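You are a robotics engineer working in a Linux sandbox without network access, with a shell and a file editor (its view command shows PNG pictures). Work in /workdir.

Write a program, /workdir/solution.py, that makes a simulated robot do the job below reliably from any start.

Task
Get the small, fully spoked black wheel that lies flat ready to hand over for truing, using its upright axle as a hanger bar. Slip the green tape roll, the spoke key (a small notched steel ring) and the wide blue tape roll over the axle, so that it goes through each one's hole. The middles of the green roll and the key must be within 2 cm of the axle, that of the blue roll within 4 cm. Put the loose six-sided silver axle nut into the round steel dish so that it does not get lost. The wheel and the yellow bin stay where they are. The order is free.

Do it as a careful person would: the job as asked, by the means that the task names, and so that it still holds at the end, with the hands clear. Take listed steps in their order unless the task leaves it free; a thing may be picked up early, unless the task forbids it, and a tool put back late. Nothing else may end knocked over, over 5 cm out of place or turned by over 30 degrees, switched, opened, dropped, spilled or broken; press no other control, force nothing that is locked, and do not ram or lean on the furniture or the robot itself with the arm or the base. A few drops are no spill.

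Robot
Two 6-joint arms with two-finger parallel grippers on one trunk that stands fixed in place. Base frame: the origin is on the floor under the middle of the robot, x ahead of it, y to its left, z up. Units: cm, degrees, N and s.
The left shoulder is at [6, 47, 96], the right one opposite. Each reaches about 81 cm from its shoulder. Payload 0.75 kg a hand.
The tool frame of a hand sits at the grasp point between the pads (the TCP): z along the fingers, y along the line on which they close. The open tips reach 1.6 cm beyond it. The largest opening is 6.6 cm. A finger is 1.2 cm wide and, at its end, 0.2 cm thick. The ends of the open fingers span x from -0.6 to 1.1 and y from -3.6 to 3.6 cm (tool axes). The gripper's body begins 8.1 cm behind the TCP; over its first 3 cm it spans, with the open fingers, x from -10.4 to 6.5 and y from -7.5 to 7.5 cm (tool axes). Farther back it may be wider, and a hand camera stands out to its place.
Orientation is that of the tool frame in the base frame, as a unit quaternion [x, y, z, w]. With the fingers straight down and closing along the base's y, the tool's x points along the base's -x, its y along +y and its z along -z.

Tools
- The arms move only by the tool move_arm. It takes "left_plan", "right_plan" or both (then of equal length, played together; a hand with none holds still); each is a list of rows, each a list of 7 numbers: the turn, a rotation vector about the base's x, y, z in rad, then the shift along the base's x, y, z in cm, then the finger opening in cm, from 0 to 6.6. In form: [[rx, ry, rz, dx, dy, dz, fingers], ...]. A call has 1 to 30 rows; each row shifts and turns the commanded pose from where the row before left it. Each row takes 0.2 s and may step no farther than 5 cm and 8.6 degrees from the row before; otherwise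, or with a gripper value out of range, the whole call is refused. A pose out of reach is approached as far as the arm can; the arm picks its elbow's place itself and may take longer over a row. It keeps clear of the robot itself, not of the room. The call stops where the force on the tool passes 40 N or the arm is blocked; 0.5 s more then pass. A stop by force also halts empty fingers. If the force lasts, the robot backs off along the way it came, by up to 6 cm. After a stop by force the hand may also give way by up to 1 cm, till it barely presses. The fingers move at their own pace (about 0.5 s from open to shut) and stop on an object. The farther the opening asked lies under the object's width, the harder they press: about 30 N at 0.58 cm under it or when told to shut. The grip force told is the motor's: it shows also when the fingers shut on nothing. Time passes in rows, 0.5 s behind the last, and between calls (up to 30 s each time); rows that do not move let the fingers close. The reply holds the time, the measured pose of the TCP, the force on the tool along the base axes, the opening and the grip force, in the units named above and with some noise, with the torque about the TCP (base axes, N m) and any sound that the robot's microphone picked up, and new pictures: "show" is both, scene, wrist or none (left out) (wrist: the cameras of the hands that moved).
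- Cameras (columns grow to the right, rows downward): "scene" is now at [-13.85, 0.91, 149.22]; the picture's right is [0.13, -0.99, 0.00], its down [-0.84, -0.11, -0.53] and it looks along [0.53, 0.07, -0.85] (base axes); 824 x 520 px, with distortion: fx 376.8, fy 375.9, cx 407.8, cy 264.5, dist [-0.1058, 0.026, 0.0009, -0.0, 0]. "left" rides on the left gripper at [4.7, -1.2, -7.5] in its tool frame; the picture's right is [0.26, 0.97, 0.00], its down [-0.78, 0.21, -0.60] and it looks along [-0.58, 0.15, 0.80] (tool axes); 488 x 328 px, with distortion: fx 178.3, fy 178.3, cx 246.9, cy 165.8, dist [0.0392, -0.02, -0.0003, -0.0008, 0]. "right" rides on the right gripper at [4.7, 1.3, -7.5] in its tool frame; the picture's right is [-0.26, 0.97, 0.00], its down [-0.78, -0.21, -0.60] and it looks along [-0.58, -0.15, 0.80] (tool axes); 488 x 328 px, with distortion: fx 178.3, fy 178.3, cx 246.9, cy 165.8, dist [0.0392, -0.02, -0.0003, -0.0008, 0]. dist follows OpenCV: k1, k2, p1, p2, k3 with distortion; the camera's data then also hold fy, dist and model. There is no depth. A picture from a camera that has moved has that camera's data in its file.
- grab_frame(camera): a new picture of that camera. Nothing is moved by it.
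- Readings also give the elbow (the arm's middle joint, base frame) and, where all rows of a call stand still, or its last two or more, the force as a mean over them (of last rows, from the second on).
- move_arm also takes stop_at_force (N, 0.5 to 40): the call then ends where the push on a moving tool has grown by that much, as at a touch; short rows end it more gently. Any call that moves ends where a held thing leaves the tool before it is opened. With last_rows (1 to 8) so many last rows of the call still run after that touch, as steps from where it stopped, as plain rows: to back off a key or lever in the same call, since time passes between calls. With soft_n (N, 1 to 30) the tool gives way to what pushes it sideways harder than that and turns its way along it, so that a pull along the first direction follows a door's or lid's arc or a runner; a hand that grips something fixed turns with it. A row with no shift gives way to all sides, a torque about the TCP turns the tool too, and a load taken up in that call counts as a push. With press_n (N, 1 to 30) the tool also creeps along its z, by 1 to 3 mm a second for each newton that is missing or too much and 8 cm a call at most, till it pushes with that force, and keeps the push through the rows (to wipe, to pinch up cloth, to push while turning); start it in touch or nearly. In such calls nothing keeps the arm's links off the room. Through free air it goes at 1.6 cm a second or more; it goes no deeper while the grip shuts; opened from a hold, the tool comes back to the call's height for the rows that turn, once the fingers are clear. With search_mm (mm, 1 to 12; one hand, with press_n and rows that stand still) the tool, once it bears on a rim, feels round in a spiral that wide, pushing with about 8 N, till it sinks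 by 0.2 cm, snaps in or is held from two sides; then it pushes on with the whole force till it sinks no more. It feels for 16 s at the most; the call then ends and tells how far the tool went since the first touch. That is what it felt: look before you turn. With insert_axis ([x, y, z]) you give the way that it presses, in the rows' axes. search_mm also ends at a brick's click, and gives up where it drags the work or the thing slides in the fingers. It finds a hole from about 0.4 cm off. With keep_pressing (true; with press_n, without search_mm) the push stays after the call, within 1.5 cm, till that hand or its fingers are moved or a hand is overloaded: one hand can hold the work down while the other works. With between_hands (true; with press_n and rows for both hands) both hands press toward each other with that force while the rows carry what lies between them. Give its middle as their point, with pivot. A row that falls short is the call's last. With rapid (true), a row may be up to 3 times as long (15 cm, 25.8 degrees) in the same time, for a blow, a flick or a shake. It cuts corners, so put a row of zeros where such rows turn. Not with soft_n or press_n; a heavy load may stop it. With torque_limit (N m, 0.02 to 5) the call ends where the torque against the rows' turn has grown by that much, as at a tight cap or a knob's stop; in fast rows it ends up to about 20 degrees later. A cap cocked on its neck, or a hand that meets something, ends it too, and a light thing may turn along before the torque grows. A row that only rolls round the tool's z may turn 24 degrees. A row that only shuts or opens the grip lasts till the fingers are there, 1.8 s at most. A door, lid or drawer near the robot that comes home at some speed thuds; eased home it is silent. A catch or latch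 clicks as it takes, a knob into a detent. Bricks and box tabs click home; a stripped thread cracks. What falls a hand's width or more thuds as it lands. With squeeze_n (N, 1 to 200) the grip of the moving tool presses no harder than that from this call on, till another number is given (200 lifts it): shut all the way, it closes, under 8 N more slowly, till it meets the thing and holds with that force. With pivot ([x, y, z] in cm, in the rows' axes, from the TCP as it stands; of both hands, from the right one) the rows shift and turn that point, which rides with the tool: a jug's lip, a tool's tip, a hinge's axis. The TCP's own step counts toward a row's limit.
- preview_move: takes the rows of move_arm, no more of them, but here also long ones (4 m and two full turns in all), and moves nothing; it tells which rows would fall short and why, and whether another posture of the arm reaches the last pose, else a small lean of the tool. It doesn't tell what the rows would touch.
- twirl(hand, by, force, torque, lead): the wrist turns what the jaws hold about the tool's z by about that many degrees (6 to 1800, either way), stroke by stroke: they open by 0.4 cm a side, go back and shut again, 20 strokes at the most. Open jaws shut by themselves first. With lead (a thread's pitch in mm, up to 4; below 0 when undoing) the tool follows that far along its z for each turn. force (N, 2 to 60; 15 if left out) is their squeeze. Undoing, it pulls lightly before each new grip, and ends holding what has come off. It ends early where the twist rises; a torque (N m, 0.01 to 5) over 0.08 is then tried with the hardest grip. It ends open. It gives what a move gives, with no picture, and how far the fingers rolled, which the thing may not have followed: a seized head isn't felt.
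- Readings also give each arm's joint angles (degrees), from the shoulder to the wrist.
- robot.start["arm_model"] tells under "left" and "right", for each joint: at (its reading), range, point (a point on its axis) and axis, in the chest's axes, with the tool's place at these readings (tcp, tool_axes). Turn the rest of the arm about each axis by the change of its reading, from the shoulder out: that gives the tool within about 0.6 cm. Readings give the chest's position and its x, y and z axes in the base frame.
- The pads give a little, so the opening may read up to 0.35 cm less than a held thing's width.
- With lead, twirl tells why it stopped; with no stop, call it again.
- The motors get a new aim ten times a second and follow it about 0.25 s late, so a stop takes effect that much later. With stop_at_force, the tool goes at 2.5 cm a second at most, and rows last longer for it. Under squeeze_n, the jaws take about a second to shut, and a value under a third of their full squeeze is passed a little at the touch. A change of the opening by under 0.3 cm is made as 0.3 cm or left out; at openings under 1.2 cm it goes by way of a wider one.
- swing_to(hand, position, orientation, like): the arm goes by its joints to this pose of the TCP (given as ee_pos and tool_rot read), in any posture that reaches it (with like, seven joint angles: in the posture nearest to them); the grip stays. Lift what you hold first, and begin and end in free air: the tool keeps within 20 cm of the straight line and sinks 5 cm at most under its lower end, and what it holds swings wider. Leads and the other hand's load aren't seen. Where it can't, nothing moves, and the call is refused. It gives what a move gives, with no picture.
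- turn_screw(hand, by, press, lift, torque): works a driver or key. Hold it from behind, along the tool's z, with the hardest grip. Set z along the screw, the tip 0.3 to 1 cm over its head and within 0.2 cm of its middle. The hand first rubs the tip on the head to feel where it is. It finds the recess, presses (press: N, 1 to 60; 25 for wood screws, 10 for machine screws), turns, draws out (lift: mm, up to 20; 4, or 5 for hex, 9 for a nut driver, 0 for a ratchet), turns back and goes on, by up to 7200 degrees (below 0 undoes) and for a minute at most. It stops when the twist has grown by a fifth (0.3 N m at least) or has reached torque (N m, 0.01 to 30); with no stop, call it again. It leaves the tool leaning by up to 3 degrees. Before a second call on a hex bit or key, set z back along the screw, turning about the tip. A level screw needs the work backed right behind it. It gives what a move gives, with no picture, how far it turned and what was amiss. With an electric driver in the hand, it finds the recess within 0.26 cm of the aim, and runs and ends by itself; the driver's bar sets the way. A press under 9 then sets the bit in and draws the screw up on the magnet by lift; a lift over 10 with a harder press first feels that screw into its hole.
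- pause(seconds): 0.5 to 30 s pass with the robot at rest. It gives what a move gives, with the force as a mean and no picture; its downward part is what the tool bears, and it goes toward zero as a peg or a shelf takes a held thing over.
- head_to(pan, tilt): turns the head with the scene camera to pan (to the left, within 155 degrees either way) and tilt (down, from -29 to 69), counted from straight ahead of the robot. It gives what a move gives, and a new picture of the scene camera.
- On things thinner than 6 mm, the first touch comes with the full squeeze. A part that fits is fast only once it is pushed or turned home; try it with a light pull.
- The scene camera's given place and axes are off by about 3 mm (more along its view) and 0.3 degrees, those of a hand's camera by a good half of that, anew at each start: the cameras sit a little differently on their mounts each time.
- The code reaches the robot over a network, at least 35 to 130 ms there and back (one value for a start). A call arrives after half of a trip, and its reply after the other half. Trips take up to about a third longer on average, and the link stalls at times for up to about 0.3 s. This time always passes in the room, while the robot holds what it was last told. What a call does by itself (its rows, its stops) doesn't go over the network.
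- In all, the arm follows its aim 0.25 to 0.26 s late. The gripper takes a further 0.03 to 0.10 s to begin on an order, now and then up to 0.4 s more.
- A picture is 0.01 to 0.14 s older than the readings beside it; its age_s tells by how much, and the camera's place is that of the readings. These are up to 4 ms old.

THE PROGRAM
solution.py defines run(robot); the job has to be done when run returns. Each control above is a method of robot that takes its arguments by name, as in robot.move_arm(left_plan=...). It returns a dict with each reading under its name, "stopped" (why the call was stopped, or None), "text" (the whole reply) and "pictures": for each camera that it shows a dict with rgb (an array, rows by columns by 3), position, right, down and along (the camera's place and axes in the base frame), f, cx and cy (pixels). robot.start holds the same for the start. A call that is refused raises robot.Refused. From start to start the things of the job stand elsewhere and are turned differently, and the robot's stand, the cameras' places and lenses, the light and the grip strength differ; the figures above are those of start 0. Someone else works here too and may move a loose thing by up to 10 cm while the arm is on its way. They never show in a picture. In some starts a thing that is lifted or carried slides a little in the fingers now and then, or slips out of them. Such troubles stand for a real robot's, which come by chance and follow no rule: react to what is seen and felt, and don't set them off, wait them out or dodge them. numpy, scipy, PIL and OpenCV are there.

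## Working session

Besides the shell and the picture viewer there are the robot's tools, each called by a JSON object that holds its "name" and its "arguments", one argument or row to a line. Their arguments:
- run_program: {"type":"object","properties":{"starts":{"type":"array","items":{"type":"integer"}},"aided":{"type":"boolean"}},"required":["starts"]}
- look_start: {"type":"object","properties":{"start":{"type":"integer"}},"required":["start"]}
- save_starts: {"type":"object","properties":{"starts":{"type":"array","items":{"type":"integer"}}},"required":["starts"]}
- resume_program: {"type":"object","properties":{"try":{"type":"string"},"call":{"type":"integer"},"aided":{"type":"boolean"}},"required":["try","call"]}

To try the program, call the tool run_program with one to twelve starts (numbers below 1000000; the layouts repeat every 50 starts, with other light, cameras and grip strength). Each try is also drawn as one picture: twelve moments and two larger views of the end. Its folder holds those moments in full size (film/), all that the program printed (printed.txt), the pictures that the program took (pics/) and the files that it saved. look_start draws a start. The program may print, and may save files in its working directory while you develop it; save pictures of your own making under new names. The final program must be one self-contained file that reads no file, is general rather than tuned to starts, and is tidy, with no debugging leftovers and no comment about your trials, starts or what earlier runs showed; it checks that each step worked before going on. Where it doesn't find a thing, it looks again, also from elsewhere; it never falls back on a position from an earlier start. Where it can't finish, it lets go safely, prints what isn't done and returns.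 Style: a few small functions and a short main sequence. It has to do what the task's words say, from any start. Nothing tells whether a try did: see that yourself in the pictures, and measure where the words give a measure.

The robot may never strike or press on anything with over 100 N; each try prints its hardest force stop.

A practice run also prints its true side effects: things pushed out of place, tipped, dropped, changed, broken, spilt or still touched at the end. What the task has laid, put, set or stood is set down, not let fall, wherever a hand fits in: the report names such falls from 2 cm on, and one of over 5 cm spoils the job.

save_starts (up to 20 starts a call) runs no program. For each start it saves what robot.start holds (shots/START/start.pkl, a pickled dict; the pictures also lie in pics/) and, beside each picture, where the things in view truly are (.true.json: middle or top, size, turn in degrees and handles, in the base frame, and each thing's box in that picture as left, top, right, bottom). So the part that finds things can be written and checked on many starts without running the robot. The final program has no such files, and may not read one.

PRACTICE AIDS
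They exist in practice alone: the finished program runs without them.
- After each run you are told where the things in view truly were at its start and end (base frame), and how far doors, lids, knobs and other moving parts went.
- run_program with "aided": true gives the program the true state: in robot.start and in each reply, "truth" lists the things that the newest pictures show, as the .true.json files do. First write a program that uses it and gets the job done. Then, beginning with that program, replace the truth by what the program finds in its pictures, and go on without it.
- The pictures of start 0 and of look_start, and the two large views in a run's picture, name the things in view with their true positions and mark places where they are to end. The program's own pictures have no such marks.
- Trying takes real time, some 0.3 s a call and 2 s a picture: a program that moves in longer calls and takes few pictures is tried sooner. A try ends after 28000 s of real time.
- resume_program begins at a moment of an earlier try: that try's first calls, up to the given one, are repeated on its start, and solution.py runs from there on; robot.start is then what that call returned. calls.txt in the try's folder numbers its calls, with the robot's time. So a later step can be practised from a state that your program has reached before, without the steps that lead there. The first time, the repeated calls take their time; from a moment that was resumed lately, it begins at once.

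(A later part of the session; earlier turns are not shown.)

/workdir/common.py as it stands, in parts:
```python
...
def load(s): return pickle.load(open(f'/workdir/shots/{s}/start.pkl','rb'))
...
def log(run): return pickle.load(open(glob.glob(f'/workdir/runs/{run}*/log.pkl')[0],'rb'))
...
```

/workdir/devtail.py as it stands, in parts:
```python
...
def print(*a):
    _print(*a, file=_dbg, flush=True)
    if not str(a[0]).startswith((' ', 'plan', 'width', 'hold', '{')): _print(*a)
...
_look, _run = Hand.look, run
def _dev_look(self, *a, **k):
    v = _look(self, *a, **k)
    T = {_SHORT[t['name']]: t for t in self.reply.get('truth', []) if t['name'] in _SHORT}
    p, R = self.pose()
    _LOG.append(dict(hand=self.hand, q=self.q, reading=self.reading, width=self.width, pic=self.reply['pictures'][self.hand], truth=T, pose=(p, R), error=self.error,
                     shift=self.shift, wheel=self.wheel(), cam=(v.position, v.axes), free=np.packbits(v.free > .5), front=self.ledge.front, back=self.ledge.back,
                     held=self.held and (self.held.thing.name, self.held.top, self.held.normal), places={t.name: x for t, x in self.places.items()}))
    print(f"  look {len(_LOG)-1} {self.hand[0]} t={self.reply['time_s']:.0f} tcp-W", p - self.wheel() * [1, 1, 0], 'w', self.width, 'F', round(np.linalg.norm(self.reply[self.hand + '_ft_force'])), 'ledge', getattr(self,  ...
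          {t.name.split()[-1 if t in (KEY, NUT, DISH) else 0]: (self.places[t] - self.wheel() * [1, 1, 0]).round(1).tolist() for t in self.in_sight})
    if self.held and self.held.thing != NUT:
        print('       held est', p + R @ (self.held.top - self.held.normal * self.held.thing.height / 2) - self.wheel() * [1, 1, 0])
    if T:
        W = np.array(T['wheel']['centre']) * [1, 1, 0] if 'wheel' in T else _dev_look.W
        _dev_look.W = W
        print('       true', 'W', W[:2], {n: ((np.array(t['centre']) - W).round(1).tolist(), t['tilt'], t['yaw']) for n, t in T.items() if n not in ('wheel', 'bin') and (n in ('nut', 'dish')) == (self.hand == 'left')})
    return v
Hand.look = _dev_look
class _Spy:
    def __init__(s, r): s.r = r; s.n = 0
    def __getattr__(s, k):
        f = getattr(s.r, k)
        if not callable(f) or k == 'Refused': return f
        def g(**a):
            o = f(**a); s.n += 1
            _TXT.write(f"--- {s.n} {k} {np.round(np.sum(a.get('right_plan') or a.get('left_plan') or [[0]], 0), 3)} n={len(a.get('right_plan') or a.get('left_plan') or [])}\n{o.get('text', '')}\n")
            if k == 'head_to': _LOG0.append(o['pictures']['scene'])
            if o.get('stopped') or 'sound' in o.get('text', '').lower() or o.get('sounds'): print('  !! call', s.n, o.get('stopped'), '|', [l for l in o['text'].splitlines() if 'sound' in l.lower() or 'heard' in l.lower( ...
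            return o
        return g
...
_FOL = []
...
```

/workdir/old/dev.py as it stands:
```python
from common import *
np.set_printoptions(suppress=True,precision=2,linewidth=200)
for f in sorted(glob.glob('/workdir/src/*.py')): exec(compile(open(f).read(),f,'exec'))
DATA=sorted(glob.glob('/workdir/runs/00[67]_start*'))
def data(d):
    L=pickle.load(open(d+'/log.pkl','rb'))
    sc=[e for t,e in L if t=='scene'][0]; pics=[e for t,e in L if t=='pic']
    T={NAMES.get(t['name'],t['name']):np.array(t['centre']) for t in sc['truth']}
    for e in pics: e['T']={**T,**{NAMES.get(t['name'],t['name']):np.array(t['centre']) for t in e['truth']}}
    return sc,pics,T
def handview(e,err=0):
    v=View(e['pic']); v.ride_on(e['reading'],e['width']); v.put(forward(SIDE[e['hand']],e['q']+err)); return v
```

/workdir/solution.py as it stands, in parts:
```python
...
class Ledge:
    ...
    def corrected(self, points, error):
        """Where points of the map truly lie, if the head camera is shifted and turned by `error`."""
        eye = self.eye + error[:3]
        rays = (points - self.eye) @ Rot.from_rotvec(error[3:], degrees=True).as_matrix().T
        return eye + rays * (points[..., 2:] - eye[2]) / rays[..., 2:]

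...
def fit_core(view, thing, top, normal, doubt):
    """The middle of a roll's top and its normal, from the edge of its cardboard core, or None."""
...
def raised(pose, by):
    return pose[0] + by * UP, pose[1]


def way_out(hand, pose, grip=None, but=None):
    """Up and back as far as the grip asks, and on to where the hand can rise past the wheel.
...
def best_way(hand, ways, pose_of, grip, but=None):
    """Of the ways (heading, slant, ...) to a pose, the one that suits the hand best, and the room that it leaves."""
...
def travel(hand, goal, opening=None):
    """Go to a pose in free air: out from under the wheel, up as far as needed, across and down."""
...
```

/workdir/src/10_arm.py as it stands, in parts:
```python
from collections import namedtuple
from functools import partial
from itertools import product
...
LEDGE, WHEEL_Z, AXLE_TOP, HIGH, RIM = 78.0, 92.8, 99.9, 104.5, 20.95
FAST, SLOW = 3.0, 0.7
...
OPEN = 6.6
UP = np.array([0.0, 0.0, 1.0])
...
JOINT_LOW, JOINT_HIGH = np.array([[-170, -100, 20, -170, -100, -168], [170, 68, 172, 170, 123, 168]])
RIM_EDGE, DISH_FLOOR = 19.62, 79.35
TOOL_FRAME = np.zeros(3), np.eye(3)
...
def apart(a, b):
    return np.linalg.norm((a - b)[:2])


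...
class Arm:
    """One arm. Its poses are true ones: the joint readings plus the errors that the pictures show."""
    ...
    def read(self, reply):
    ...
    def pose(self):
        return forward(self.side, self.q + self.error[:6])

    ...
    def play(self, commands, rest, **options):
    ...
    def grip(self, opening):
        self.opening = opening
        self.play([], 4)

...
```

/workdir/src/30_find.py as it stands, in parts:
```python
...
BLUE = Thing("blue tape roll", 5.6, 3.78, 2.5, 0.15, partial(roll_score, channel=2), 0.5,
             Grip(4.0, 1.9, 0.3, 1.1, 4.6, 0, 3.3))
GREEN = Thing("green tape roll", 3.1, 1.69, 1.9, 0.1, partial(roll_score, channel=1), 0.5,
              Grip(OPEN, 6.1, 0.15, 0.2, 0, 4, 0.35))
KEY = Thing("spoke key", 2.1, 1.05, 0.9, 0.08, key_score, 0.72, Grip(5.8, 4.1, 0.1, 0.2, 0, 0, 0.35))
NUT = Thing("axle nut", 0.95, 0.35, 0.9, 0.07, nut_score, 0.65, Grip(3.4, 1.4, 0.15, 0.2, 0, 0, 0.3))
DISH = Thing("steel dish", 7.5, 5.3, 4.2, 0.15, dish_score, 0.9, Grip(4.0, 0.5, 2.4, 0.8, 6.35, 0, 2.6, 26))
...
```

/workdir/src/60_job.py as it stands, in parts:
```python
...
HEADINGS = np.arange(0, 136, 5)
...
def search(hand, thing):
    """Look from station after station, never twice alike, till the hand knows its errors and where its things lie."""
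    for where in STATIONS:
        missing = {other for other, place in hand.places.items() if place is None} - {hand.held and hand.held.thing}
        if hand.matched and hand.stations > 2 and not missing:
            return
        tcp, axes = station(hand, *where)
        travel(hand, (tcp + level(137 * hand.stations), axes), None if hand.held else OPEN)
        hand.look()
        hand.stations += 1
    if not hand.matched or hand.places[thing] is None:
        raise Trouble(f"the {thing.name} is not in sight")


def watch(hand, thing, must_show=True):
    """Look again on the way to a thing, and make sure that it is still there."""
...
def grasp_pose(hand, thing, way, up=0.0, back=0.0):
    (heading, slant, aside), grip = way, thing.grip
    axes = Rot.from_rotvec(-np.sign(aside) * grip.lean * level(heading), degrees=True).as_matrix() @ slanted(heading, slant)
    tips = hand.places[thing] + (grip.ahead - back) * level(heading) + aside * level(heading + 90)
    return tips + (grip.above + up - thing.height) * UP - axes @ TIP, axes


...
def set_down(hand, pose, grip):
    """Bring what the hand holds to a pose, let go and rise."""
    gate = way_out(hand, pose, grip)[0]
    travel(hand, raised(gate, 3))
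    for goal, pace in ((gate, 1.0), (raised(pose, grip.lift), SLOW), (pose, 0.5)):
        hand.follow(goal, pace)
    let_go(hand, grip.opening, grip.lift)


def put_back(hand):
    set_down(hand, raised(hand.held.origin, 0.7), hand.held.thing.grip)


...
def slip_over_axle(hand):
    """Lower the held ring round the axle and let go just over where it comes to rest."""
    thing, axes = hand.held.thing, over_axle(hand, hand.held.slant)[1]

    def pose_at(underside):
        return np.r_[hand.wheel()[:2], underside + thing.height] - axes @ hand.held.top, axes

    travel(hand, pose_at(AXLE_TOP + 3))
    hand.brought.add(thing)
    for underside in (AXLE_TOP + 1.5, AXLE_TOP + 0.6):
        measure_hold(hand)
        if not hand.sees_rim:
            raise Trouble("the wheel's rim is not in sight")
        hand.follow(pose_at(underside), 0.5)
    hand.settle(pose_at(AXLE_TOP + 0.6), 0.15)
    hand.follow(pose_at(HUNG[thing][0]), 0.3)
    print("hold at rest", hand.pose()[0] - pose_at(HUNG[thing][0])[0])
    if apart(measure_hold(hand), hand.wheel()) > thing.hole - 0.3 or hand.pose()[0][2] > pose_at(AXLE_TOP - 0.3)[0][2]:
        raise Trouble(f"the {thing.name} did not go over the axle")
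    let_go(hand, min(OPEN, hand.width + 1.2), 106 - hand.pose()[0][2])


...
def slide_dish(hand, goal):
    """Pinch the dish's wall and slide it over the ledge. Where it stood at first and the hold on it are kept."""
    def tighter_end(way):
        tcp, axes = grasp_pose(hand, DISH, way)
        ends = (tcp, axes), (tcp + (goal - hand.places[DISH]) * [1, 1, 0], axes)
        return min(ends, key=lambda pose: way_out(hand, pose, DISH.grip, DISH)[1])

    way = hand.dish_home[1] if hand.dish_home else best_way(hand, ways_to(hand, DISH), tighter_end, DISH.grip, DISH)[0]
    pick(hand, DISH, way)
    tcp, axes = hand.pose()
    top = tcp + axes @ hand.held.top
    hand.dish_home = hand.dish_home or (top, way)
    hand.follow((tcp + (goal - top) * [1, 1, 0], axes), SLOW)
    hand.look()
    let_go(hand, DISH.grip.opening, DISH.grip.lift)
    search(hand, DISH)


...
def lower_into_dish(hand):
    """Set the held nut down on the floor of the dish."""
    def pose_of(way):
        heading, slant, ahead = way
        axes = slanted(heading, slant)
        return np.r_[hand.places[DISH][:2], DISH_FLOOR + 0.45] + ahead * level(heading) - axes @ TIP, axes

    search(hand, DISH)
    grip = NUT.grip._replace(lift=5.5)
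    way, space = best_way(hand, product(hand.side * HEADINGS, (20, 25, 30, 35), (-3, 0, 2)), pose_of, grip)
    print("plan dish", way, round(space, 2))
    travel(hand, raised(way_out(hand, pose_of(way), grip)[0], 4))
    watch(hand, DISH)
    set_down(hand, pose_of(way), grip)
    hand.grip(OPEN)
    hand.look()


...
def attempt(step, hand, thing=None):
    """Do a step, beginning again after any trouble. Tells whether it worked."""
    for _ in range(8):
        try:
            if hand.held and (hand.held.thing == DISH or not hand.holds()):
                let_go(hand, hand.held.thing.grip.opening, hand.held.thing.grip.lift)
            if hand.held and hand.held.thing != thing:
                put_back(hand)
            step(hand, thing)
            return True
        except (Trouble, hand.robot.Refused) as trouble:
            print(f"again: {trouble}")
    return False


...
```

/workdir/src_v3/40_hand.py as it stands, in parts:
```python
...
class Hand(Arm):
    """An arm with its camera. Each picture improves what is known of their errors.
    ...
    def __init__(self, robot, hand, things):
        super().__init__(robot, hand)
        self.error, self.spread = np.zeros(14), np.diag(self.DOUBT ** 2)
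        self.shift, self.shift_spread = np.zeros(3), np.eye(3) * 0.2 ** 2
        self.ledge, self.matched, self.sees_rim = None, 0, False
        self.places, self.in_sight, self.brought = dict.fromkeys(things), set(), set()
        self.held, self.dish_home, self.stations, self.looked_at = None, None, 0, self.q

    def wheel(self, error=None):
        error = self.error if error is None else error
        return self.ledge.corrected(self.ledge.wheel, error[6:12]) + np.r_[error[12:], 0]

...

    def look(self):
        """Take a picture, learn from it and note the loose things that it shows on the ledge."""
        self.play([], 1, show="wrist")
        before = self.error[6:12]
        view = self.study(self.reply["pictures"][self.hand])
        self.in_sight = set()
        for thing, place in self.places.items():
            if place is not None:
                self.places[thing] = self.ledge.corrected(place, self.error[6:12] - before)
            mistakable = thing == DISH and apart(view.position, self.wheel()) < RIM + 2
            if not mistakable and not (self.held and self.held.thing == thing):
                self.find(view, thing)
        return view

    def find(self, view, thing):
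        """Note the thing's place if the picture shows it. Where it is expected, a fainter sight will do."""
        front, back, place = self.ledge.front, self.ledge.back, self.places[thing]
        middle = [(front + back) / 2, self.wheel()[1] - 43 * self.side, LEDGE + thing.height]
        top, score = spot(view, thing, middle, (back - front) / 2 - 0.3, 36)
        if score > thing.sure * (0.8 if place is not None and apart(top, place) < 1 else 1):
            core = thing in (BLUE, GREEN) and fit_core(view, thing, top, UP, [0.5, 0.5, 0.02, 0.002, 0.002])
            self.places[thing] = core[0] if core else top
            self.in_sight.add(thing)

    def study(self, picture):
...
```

```bash
cd /workdir && grep -E "look" runs/023_start61/dbg.txt | sed -n 15,26p | cut -c1-200; cat t_stat.py
```

```text
  look 14 r t=89 tcp-W [ -9.18 -18.18  79.75] w 6.6 F 11 ledge (0, 0, 0) rim None {'green': [-9.0, -17.3, 79.9]}
  look 15 r t=105 tcp-W [ -2.06 -36.98  97.33] w 6.6 F 11 ledge (79, 73, 0.26, 0.04) rim None {'green': [-11.5, -22.8, 79.9], 'key': [7.4, -18.6, 78.9]}
  look 16 r t=110 tcp-W [-11.62 -27.37  86.47] w 6.6 F 7 ledge (20, 16, 0.06, 0.02) rim None {'green': [-11.5, -22.9, 79.9]}
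  look 17 r t=114 tcp-W [-11.84 -27.41  81.66] w 6.6 F 6 ledge (10, 9, 0.06, 0.05) rim None {'green': [-11.4, -22.9, 79.9]}
  look 18 r t=117 tcp-W [-11.97 -27.48  79.99] w 6.6 F 6 ledge (12, 11, 0.08, 0.06) rim None {'green': [-11.5, -22.9, 79.9]}
  look 19 r t=124 tcp-W [-11.43 -23.55  79.81] w 6.6 F 10 ledge (1, 0, 0) rim None {'green': [-11.5, -22.9, 79.9]}
  look 20 r t=136 tcp-W [  0.06  -0.57 103.93] w 5.89 F 9 ledge (0, 0, 0) rim 82 {'key': [7.4, -18.6, 78.9]}
  look 21 r t=138 tcp-W [  0.09  -0.5  103.17] w 5.89 F 25 ledge (0, 0, 0) rim 69 {}
  look 22 r t=147 tcp-W [ 0.01 -0.66 99.43] w 5.89 F 6 ledge (0, 0, 0) rim 32 {'key': [4.5, -20.1, 78.9]}
  look 23 r t=153 tcp-W [ -2.12  -0.96 106.  ] w 6.6 F 23 ledge (0, 0, 0) rim 105 {}
  look 24 r t=160 tcp-W [  4.58 -24.83  86.15] w 6.6 F 5 ledge (21, 19, 0.09, 0.05) rim None {'key': [7.6, -18.7, 78.9]}
  look 25 r t=163 tcp-W [  5.65 -25.25  86.31] w 6.6 F 15 ledge (18, 18, 0.08, 0.04) rim None {'key': [7.6, -18.7, 78.9]}
from dev import *
import sys
TH={'blue':BLUE,'green':GREEN,'key':KEY,'nut':NUT,'dish':DISH}
out=[]
for d in sorted(sum((glob.glob(f'/workdir/runs/{p}') for p in sys.argv[2:]),[])):
    L=pickle.load(open(d+'/log.pkl','rb'))[1]; last={}; W=None
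    for e in L:
        if 'wheel' in e['truth']: W=np.array(e['truth']['wheel']['centre'])
    for i,e in enumerate(L):
        v=lview(e); side=SIDE[e['hand']]; off=np.r_[(e['wheel']-W)[:2],0]
        for n in [n for n in (('nut','dish') if side<0 else ('blue','green','key')) if n in os.environ.get('ONLY',n)]:
            t=TH[n]
            if t.name not in e['places']: continue
            held=e['held'] and e['held'][0]==t.name
            if held: continue
            middle=np.array([(e['front']+e['back'])/2,e['wheel'][1]-43*side,LEDGE+t.height])
            rim=round((t.radius+1)/t.cell)
            P=grid(middle,(e['back']-e['front'])/2+1+rim*t.cell,36+rim*t.cell,t.cell)
            rgb,seen=v.sample(P)
            if seen.sum()<50: continue
            sc=t.score(rgb,seen.astype(np.float32),t.cell,t)[rim:-rim,rim:-rim]; P=P[rim:-rim,rim:-rim]
            tr=e['truth'].get(n); tp=None; dist=np.full(sc.shape,99.)
            if tr: last[n]=tr
            if n in last:
                c=np.array(last[n]['centre'])+off; dist=np.hypot(P[...,0]-c[0],P[...,1]-c[1])
            if tr and tr['centre'][2]<83 and (dist<.7).any(): tp=sc[dist<.7].max()
            far=np.where(dist>2.5,sc,-9); k=np.unravel_index(far.argmax(),far.shape)
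            out.append(dict(run=d.split('/')[-1],i=i,n=n,tp=tp,fp=far[k],fpat=(P[k]-e['wheel']*[1,1,0]).round(1),tcp=(e['pose'][0]-e['wheel']*[1,1,0]).round(1),c=None if not tr else (c-e['wheel']*[1,1,0]).round(1),w=e['width'],held=e['held'] and e['held'][0]))
pickle.dump(out,open(sys.argv[1],'wb'))
```

```bash
cd /workdir && time python3 t_stat.py st23.pkl '023_*' '022_*' && python3 - <<'E'
import pickle,numpy as np
O=pickle.load(open('st23.pkl','rb'))
for n in ('blue','green','key','nut','dish'):
    o=[x for x in O if x['n']==n]
    print(n,len(o),'tp pct',np.percentile([x['tp'] for x in o if x['tp'] is not None and x['tp']>0.3],[5,25,50,75]).round(2))
    for x in sorted(o,key=lambda x:-x['fp'])[:7]: print('   ',x['run'],x['i'],'fp',round(x['fp'],2),x['fpat'],'tcp',x['tcp'],'true',x['c'],x['tp'] and round(x['tp'],2),x['held'])
E
```

```text
blue 109 tp pct [0.6  0.9  0.93 0.94]
    023_start37 1 fp 0.22 [ -4.7 -41.5  80.5] tcp [ -3.7 -10.2 104.8] true [ -3.9 -43.9  79.2] -0.0 None
    023_start31 1 fp 0.21 [  2.4 -30.1  80.5] tcp [ -3.6 -10.7 105.1] true [ -7.  -29.9  79.2] 0.84 None
    022_start14 2 fp 0.21 [ -0.8 -43.3  80.5] tcp [ -5.9 -29.2  90. ] true [ -1.6 -45.7  79.2] 0.35 None
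    023_start60 1 fp 0.2 [  6.2 -35.8  80.5] tcp [ -3.7  -9.6 104.7] true [ -3.3 -37.9  79.2] 0.64 None
    023_start34 6 fp 0.2 [ -8.7 -57.1  80.5] tcp [ -3.4 -52.2  82.9] true [  0.  -54.8  79.2] 0.94 None
    023_start60 6 fp 0.2 [-12.3 -40.   80.5] tcp [ -6.8 -35.4  82.8] true [ -3.3 -37.9  79.2] 0.92 None
    023_start34 5 fp 0.2 [ -8.7 -57.2  80.5] tcp [ -3.4 -52.2  82.9] true [  0.  -54.8  79.2] 0.94 None
green 249 tp pct [0.51 0.84 0.88 0.92]
    023_start24 5 fp 0.31 [ -2.7 -38.   79.9] tcp [ -3.5 -52.9  82.9] true [ -3.7 -35.7  78.9] 0.17 None
    023_start24 6 fp 0.3 [ -2.5 -37.9  79.9] tcp [ -3.4 -52.8  83. ] true [ -3.7 -35.7  78.9] 0.2 None
    023_start60 5 fp 0.29 [ -8.3 -16.   79.9] tcp [ -7.  -35.4  82.6] true [ -9.6 -13.3  78.9] 0.27 None
    023_start36 14 fp 0.27 [-10.2 -26.5  79.9] tcp [ -2.4 -37.4  96.9] true [ -6.7 -22.8  78.9] 0.87 None
    022_start11 6 fp 0.27 [-12.5 -20.8  79.9] tcp [ -1.6 -37.9  82.7] true [ -8.9 -17.4  78.9] 0.8 None
    022_start11 3 fp 0.26 [ -3.8 -17.5  79.9] tcp [ -1.9 -37.6  85.9] true [ -8.9 -17.4  78.9] 0.87 None
    023_start32 3 fp 0.26 [-14.  -31.2  79.9] tcp [ -2.9 -46.   85.9] true [-10.6 -27.6  78.9] 0.87 None
key 372 tp pct [0.44 0.73 1.05 1.16]
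    023_start61 22 fp 0.75 [  4.5 -20.   78.9] tcp [ 0.  -0.7 99.4] true [  7.5 -18.6  78.4] 0.73 green tape roll
    023_start61 20 fp 0.72 [  4.1 -18.8  78.9] tcp [ 1.000e-01 -6.000e-01  1.039e+02] true [  7.5 -18.6  78.4] 0.77 green tape roll
    023_start61 21 fp 0.71 [  4.1 -18.8  78.9] tcp [ 1.000e-01 -5.000e-01  1.032e+02] true [  7.5 -18.6  78.4] 0.69 green tape roll
    023_start34 18 fp 0.69 [ 3.9 -9.7 78.9] tcp [ -1.7  -1.  105.9] true [  5.6 -43.9  78.4] 0.0 None
    022_start14 8 fp 0.67 [ -3.5 -21.6  78.9] tcp [ -2.1  -1.8 107.9] true [ -1.  -23.8  78.4] 0.92 None
    023_start80 13 fp 0.67 [ -9.8 -13.4  78.9] tcp [ -2.2  -1.  106.2] true [ 10.2 -11.8  78.4] 0.0 None
    023_start24 10 fp 0.66 [ 3.8 -9.5 78.9] tcp [ -2.1  -1.  106.2] true [  6.  -31.2  78.4] 0.25 None
nut 150 tp pct [0.77 1.25 1.6  1.87]
    023_start24 49 fp 1.1 [-4.7 22.7 78.9] tcp [ 3.3 29.6 81.4] true [-2.8 24.5 80. ] -0.0 steel dish
    023_start36 61 fp 1.0 [ 0.1 22.8 78.9] tcp [ 3.4 33.  81.5] true [ 1.2 25.7 80.2] -0.0 steel dish
    023_start37 31 fp 0.61 [-3.  21.9 78.9] tcp [ -3.9  11.1 104.4] true [-3.8 34.7 78.4] 1.92 None
    023_start34 32 fp 0.55 [11.9 36.4 78.9] tcp [-5.9 26.9 90.3] true [-0.9 20.3 78.4] 2.04 None
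    023_start35 32 fp 0.54 [12.  36.4 78.9] tcp [-5.9 27.  90.1] true [10.4 30.  78.4] 1.07 None
    023_start80 35 fp 0.54 [12.4 36.2 78.9] tcp [-5.8 26.9 90. ] true [ 5.4 38.3 78.4] -0.0 None
    023_start61 38 fp 0.52 [12.2 36.2 78.9] tcp [-5.6 27.1 90.2] true [ 0.3 42.4 78.4] -0.0 None
dish 160 tp pct [0.44 1.08 1.21 1.3 ]
    023_start35 31 fp 1.08 [10.2 12.1 82.2] tcp [ -3.9  11.7 104.8] true [-5.8 33.8 80.1] 1.49 None
    023_start36 43 fp 1.05 [ 9.8 12.2 82.2] tcp [ -3.8  11.5 104.9] true [-0.2 26.7 80.1] 0.92 None
    023_start60 33 fp 1.03 [ 4.1 64.9 82.2] tcp [ 6.7 46.9 92.9] true [ 5.5 67.  80.1] 1.18 None
    023_start34 31 fp 0.98 [ 9.8 12.  82.2] tcp [ -3.4  12.4 105. ] true [ 2.5 43.  80.1] 0.81 None
    023_start31 32 fp 0.96 [ 9.9 12.3 82.2] tcp [ -3.5  11.9 105. ] true [-1.1 63.1 80.1] 0.0 None
    023_start37 31 fp 0.94 [11.  11.6 82.2] tcp [ -3.9  11.1 104.4] true [-5.3 52.4 80.1] 0.0 None
    023_start38 37 fp 0.93 [10.  12.1 82.2] tcp [ -3.6  11.7 104.5] true [-1.6 43.6 80.1] 1.02 None
real	1m47.391s
user	1m46.369s
sys	0m3.777s
```

```bash
cd /workdir && cat > t_moves.py <<'E'
from dev import *
import sys
TH={'blue':BLUE,'green':GREEN,'key':KEY,'nut':NUT,'dish':DISH}
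for d in sorted(sum((glob.glob(f'/workdir/runs/{p}') for p in sys.argv[1:]),[])):
    if not os.path.exists(d+'/log.pkl'): continue
    L=pickle.load(open(d+'/log.pkl','rb'))[1]; last={}; touched=set()
    for i,e in enumerate(L):
        for n,t in e['truth'].items():
            if n not in TH: continue
            c=np.array(t['centre'])
            if n in last and c[2]<81 and last[n][0][2]<81 and np.linalg.norm(c-last[n][0])>.6 and not (n=='nut' and c[2]>79):
                j=last[n][1]; dist=lambda k:min(np.linalg.norm(L[m]['pose'][0]-last[n][0]) for m in [k]).round(1)
                print(d[14:],n,'looks',j,i,e['hand'],'moved',(c-last[n][0]).round(1),'hand dist before',dist(j),'after',dist(i))
            last[n]=(c,i)
E
python3 t_moves.py '01[1-4]_*' '02[23]_*'
```

```text
011_start2 blue looks 3 4 right moved [-4.2 -7.6  0. ] hand dist before 8.6 after 7.1
011_start6 key looks 18 19 right moved [-3.3  7.5  0. ] hand dist before 11.3 after 4.0
011_start6 key looks 23 24 right moved [ -3.  -13.3   0. ] hand dist before 1.3 after 33.7
011_start8 key looks 13 14 right moved [-1.3 -6.8  0. ] hand dist before 8.8 after 34.6
011_start9 nut looks 28 29 left moved [-4.7  4.1  0. ] hand dist before 7.8 after 2.9
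012_start13 blue looks 2 3 right moved [1.5 6.4 0. ] hand dist before 13.8 after 8.5
012_start13 key looks 24 25 right moved [ -4.5 -10.1   0. ] hand dist before 2.0 after 31.4
012_start17 blue looks 3 4 right moved [ 0.6 -5.   0. ] hand dist before 8.1 after 6.9
012_start18 blue looks 2 3 right moved [ 4.1 -7.6  0. ] hand dist before 21.9 after 8.2
012_start21 blue looks 2 3 right moved [-3.2 -8.5  0. ] hand dist before 12.0 after 8.3
012_start27 nut looks 31 32 left moved [-9.5 -2.7  0. ] hand dist before 7.7 after 2.9
012_start36 blue looks 2 3 right moved [3.  6.6 0. ] hand dist before 21.1 after 8.4
012_start36 nut looks 33 34 left moved [ 0.1 -1.4  0. ] hand dist before 5.7 after 2.6
013_start24 dish looks 14 15 left moved [ 1.3 17.3  0.5] hand dist before 7.7 after 23.3
013_start24 dish looks 26 27 left moved [ -1.3 -17.3   0.1] hand dist before 8.0 after 14.4
013_start36 dish looks 8 9 left moved [ 0.8 16.5  0.4] hand dist before 8.2 after 22.9
013_start36 dish looks 20 21 left moved [ -0.4 -15.5   0.5] hand dist before 8.1 after 13.1
014_start11 green looks 13 14 right moved [-0.2  1.   0. ] hand dist before 5.2 after 1.9
014_start11 key looks 25 26 right moved [-3.9 -6.6  0. ] hand dist before 2.3 after 10.2
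014_start15 blue looks 2 3 right moved [-4. -4.  0.] hand dist before 16.6 after 7.8
014_start19 key looks 23 44 right moved [10.1 27.2  0.5] hand dist before 1.5 after 50.0
014_start25 key looks 19 20 right moved [-1.9  6.9  0. ] hand dist before 9.1 after 6.3
014_start26 key looks 14 15 right moved [ 0.7 -4.3  0. ] hand dist before 8.4 after 36.0
014_start26 nut looks 35 36 left moved [3.9 4.8 0. ] hand dist before 7.6 after 2.9
014_start29 green looks 10 11 right moved [-3.4 -8.8  0. ] hand dist before 32.3 after 10.6
014_start74 nut looks 40 41 left moved [-4.4  3.4  0. ] hand dist before 12.4 after 5.3
014_start74 dish looks 45 46 left moved [ 0.7 10.7  0.3] hand dist before 7.5 after 16.4
014_start74 dish looks 57 58 left moved [  0.7 -17.9   0.3] hand dist before 7.7 after 15.8
014_start86 blue looks 6 7 right moved [4.5 0.1 0. ] hand dist before 6.3 after 55.0
014_start86 green looks 21 22 right moved [19.2 17.1  0.3] hand dist before 1.4 after 41.2
014_start86 dish looks 143 144 left moved [4.5 4.7 0.4] hand dist before 7.9 after 5.3
014_start86 dish looks 156 157 left moved [-3.7 -4.6  0.4] hand dist before 7.6 after 11.9
022_start11 green looks 13 14 right moved [-0.2  1.3  0. ] hand dist before 5.5 after 2.3
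022_start11 green looks 17 18 right moved [-0.3  1.4  0. ] hand dist before 5.9 after 2.4
022_start11 green looks 21 22 right moved [-0.4  1.1  0. ] hand dist before 5.7 after 2.3
022_start11 green looks 25 26 right moved [-0.4  1.1  0. ] hand dist before 5.6 after 2.1
022_start11 nut looks 46 47 left moved [0.5 8.4 0. ] hand dist before 7.8 after 3.1
022_start14 green looks 6 7 right moved [-3.5  3.9  0. ] hand dist before 13.3 after 43.0
022_start14 blue looks 6 7 right moved [-3.2  5.9  0. ] hand dist before 6.0 after 53.1
023_start24 dish looks 36 37 left moved [-4.8  0.1  0. ] hand dist before 7.9 after 4.4
023_start24 dish looks 48 49 left moved [ 4.5 -0.1  0.1] hand dist before 8.0 after 11.3
023_start31 blue looks 2 3 right moved [ 0.  -8.6  0. ] hand dist before 11.0 after 8.2
023_start33 green looks 13 14 right moved [2.5 7.8 0. ] hand dist before 8.4 after 4.8
023_start36 green looks 11 12 right moved [1.6 7.4 0. ] hand dist before 8.7 after 5.6
023_start36 key looks 26 27 right moved [-5.2  1.3  0. ] hand dist before 1.7 after 27.2
023_start36 dish looks 48 49 left moved [4.8 5.5 0.5] hand dist before 8.4 after 14.8
023_start36 dish looks 60 61 left moved [-4.4 -5.   0.4] hand dist before 8.5 after 2.1
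023_start38 green looks 10 11 right moved [-8.2  2.5  0. ] hand dist before 46.1 after 8.5
023_start38 key looks 23 24 right moved [-1.2  0.8  0. ] hand dist before 1.6 after 20.7
023_start61 green looks 14 15 right moved [-2.5 -5.5  0. ] hand dist before 1.7 after 27.5
023_start80 blue looks 4 5 right moved [-6.8  4.   0. ] hand dist before 19.0 after 8.0
```

```bash
cd /workdir && python3 - <<'E'
import re
def sub(f,a,b):
    s=open(f).read(); assert s.count(a)==1,(f,a,s.count(a)); open(f,'w').write(s.replace(a,b))
def drop(f,pat):
    s=open(f).read().split('\n'); t=[l for l in s if not re.search(pat,l)]; print(f,len(s)-len(t)); open(f,'w').write('\n'.join(t))
H='src/40_hand.py'; J='src/60_job.py'; A='src/10_arm.py'
drop(H,r'self\.dbg'); drop(J,r'^\s+print\("(plan|width|hold)')
sub(A,"from collections import namedtuple\n",'''"""Hang the tape rolls and the spoke key on the wheel's axle and put the axle nut into the dish.

The head camera finds the wheel and maps the speckle of the concrete ledge. Each hand matches its own pictures to that
map and to the wheel's rim, and so learns where it truly is. The right hand does the rings, the left hand the nut.
Lengths are in cm and angles in degrees; a pose is a pair of the TCP and the tool's axes.
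"""
from collections import namedtuple
''')
sub(H,'''    def look(self):
        """Take a picture, learn from it and note the loose things that it shows on the ledge."""
        self.play([], 1, show="wrist")
        before = self.error[6:12]
        view = self.study(self.reply["pictures"][self.hand])
        self.in_sight = set()
        for thing, place in self.places.items():
            if place is not None:
                self.places[thing] = self.ledge.corrected(place, self.error[6:12] - before)
            mistakable = thing == DISH and apart(view.position, self.wheel()) < RIM + 2
            if not mistakable and not (self.held and self.held.thing == thing):
                self.find(view, thing)
        return view
''','''    def look(self):
        """Take a picture and learn from it."""
        self.play([], 1, show="wrist")
        before = self.error[6:12]
        view = self.study(self.reply["pictures"][self.hand])
        for thing, place in self.places.items():
            if place is not None:
                self.places[thing] = self.ledge.corrected(place, self.error[6:12] - before)
        return view

    def survey(self):
        """Take a picture and note the loose things that it shows on the ledge. Gives those things."""
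        view = self.look()
        things = set(self.places) - {self.held and self.held.thing}
        if apart(view.position, self.wheel()) < RIM + 2:
            things.discard(DISH)
        return {thing for thing in things if self.find(view, thing)}
''')
sub(H,'''        if score > thing.sure * (0.8 if place is not None and apart(top, place) < 1 else 1):
            core = thing in (BLUE, GREEN) and fit_core(view, thing, top, UP, [0.5, 0.5, 0.02, 0.002, 0.002])
            self.places[thing] = core[0] if core else top
            self.in_sight.add(thing)
''','''        if score < thing.sure * (0.8 if place is not None and apart(top, place) < 1 else 1):
            return False
        core = thing in (BLUE, GREEN) and fit_core(view, thing, top, UP, [0.5, 0.5, 0.02, 0.002, 0.002])
        self.places[thing] = core[0] if core else top
        return True
''')
sub(H,"self.places, self.in_sight, self.brought = dict.fromkeys(things), set(), set()","self.places, self.brought = dict.fromkeys(things), set()")
sub(J,'''None if hand.held else OPEN)
        hand.look()
''','''None if hand.held else OPEN)
        hand.survey()
''')
sub(J,'''    hand.look()
    if must_show and thing not in hand.in_sight:
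''','''    if thing not in hand.survey() and must_show:
''')
sub(J,'''SLOW)
    hand.look()
    let_go(hand, DISH''','''SLOW)
    let_go(hand, DISH''')
sub(J,'''    gate = way_out(hand, pose, grip)[0]
    travel(hand, raised(gate, 3))
    for goal, pace in ((gate, 1.0), (raised(pose, grip.lift), SLOW), (pose, 0.5)):
''','''    for goal, pace in ((way_out(hand, pose, grip)[0], 1.0), (raised(pose, grip.lift), SLOW), (pose, 0.5)):
''')
sub(J,'''    """Bring what the hand holds to a pose, let go and rise."""''','''    """From above, bring what the hand holds to a pose, let go and rise."""''')
sub(J,'''    set_down(hand, raised(hand.held.origin, 0.7), hand.held.thing.grip)
''','''    pose, grip = raised(hand.held.origin, 0.7), hand.held.thing.grip
    travel(hand, raised(way_out(hand, pose, grip)[0], 3))
    set_down(hand, pose, grip)
''')
sub(J,'''    way, space = best_way(hand, product(hand.side * HEADINGS, (20''','''    way, _ = best_way(hand, product(hand.side * HEADINGS, (20''')
sub(J,'''    hand.grip(OPEN)
    hand.look()
''','''    hand.grip(OPEN)
    watch(hand, DISH)
''')
sub(J,'''    if apart(measure_hold(hand), hand.wheel()) > thing.hole - 0.3 or hand.pose()[0][2] > pose_at(AXLE_TOP - 0.3)[0][2]:
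''','''    top = measure_hold(hand)
    if apart(top, hand.wheel()) > thing.hole - AXLE_RADIUS or top[2] - thing.height > AXLE_TOP:
''')
sub(A,"RIM_EDGE, DISH_FLOOR = 19.62, 79.35","RIM_EDGE, AXLE_RADIUS, DISH_FLOOR = 19.62, 0.45, 79.35")
sub(J,"except (Trouble, hand.robot.Refused) as trouble:","except (Trouble, ValueError, hand.robot.Refused) as trouble:")
E
python3 - <<'E'
s=open('/workdir/devtail.py').read()
s=s.replace(""", 'ledge', getattr(self, 'dbg2', None), 'rim', getattr(self, 'dbg3', None),
          {t.name.split()[-1 if t in (KEY, NUT, DISH) else 0]: (self.places[t] - self.wheel() * [1, 1, 0]).round(1).tolist() for t in self.in_sight})""",""", 'matched', self.matched - m0, 'rim', self.sees_rim)""")
s=s.replace("    v = _look(self, *a, **k)\n","    m0 = self.matched\n    v = _look(self, *a, **k)\n")
s=s.replace("class _Spy:","""_survey, _pick, _grip, _hold, _hangs, _let = Hand.survey, pick, Arm.grip, measure_hold, hangs, let_go
def _dev_survey(self):
    seen = _survey(self)
    print('       sees', {t.name.split()[-1 if t in (KEY, NUT, DISH) else 0]: (self.places[t] - self.wheel() * [1, 1, 0]).round(1).tolist() for t in seen})
    return seen
Hand.survey = _dev_survey
def pick(hand, thing, way):
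    print('plan', thing.name, np.array(way), round(way_out(hand, grasp_pose(hand, thing, way), thing.grip, thing)[1], 2))
    _pick(hand, thing, way)
def _dev_grip(self, opening):
    _grip(self, opening)
    if opening == 0: print('width', self.width, _FOL[-1]['miss'])
Arm.grip = _dev_grip
def measure_hold(hand):
    t0 = hand.held.top; r = _hold(hand)
    print('hold', hand.held.top - t0, 'top-W', r - hand.wheel() * [1, 1, 0])
    return r
def let_go(hand, *a):
    print('hold at rest', _FOL[-1]['miss'])
    _let(hand, *a)
def hangs(hand, ring):
    r = _hangs(hand, ring); print('hold: hangs', ring.name, r); return r
class _Spy:""")
open('/workdir/devtail.py','w').write(s)
E
./build.sh && python3 -m pyflakes solution.py 2>/dev/null | head; awk 'length>120' src/*.py | wc -l
```

```text
src/40_hand.py 5
src/60_job.py 7
1130 solution.py
9
```

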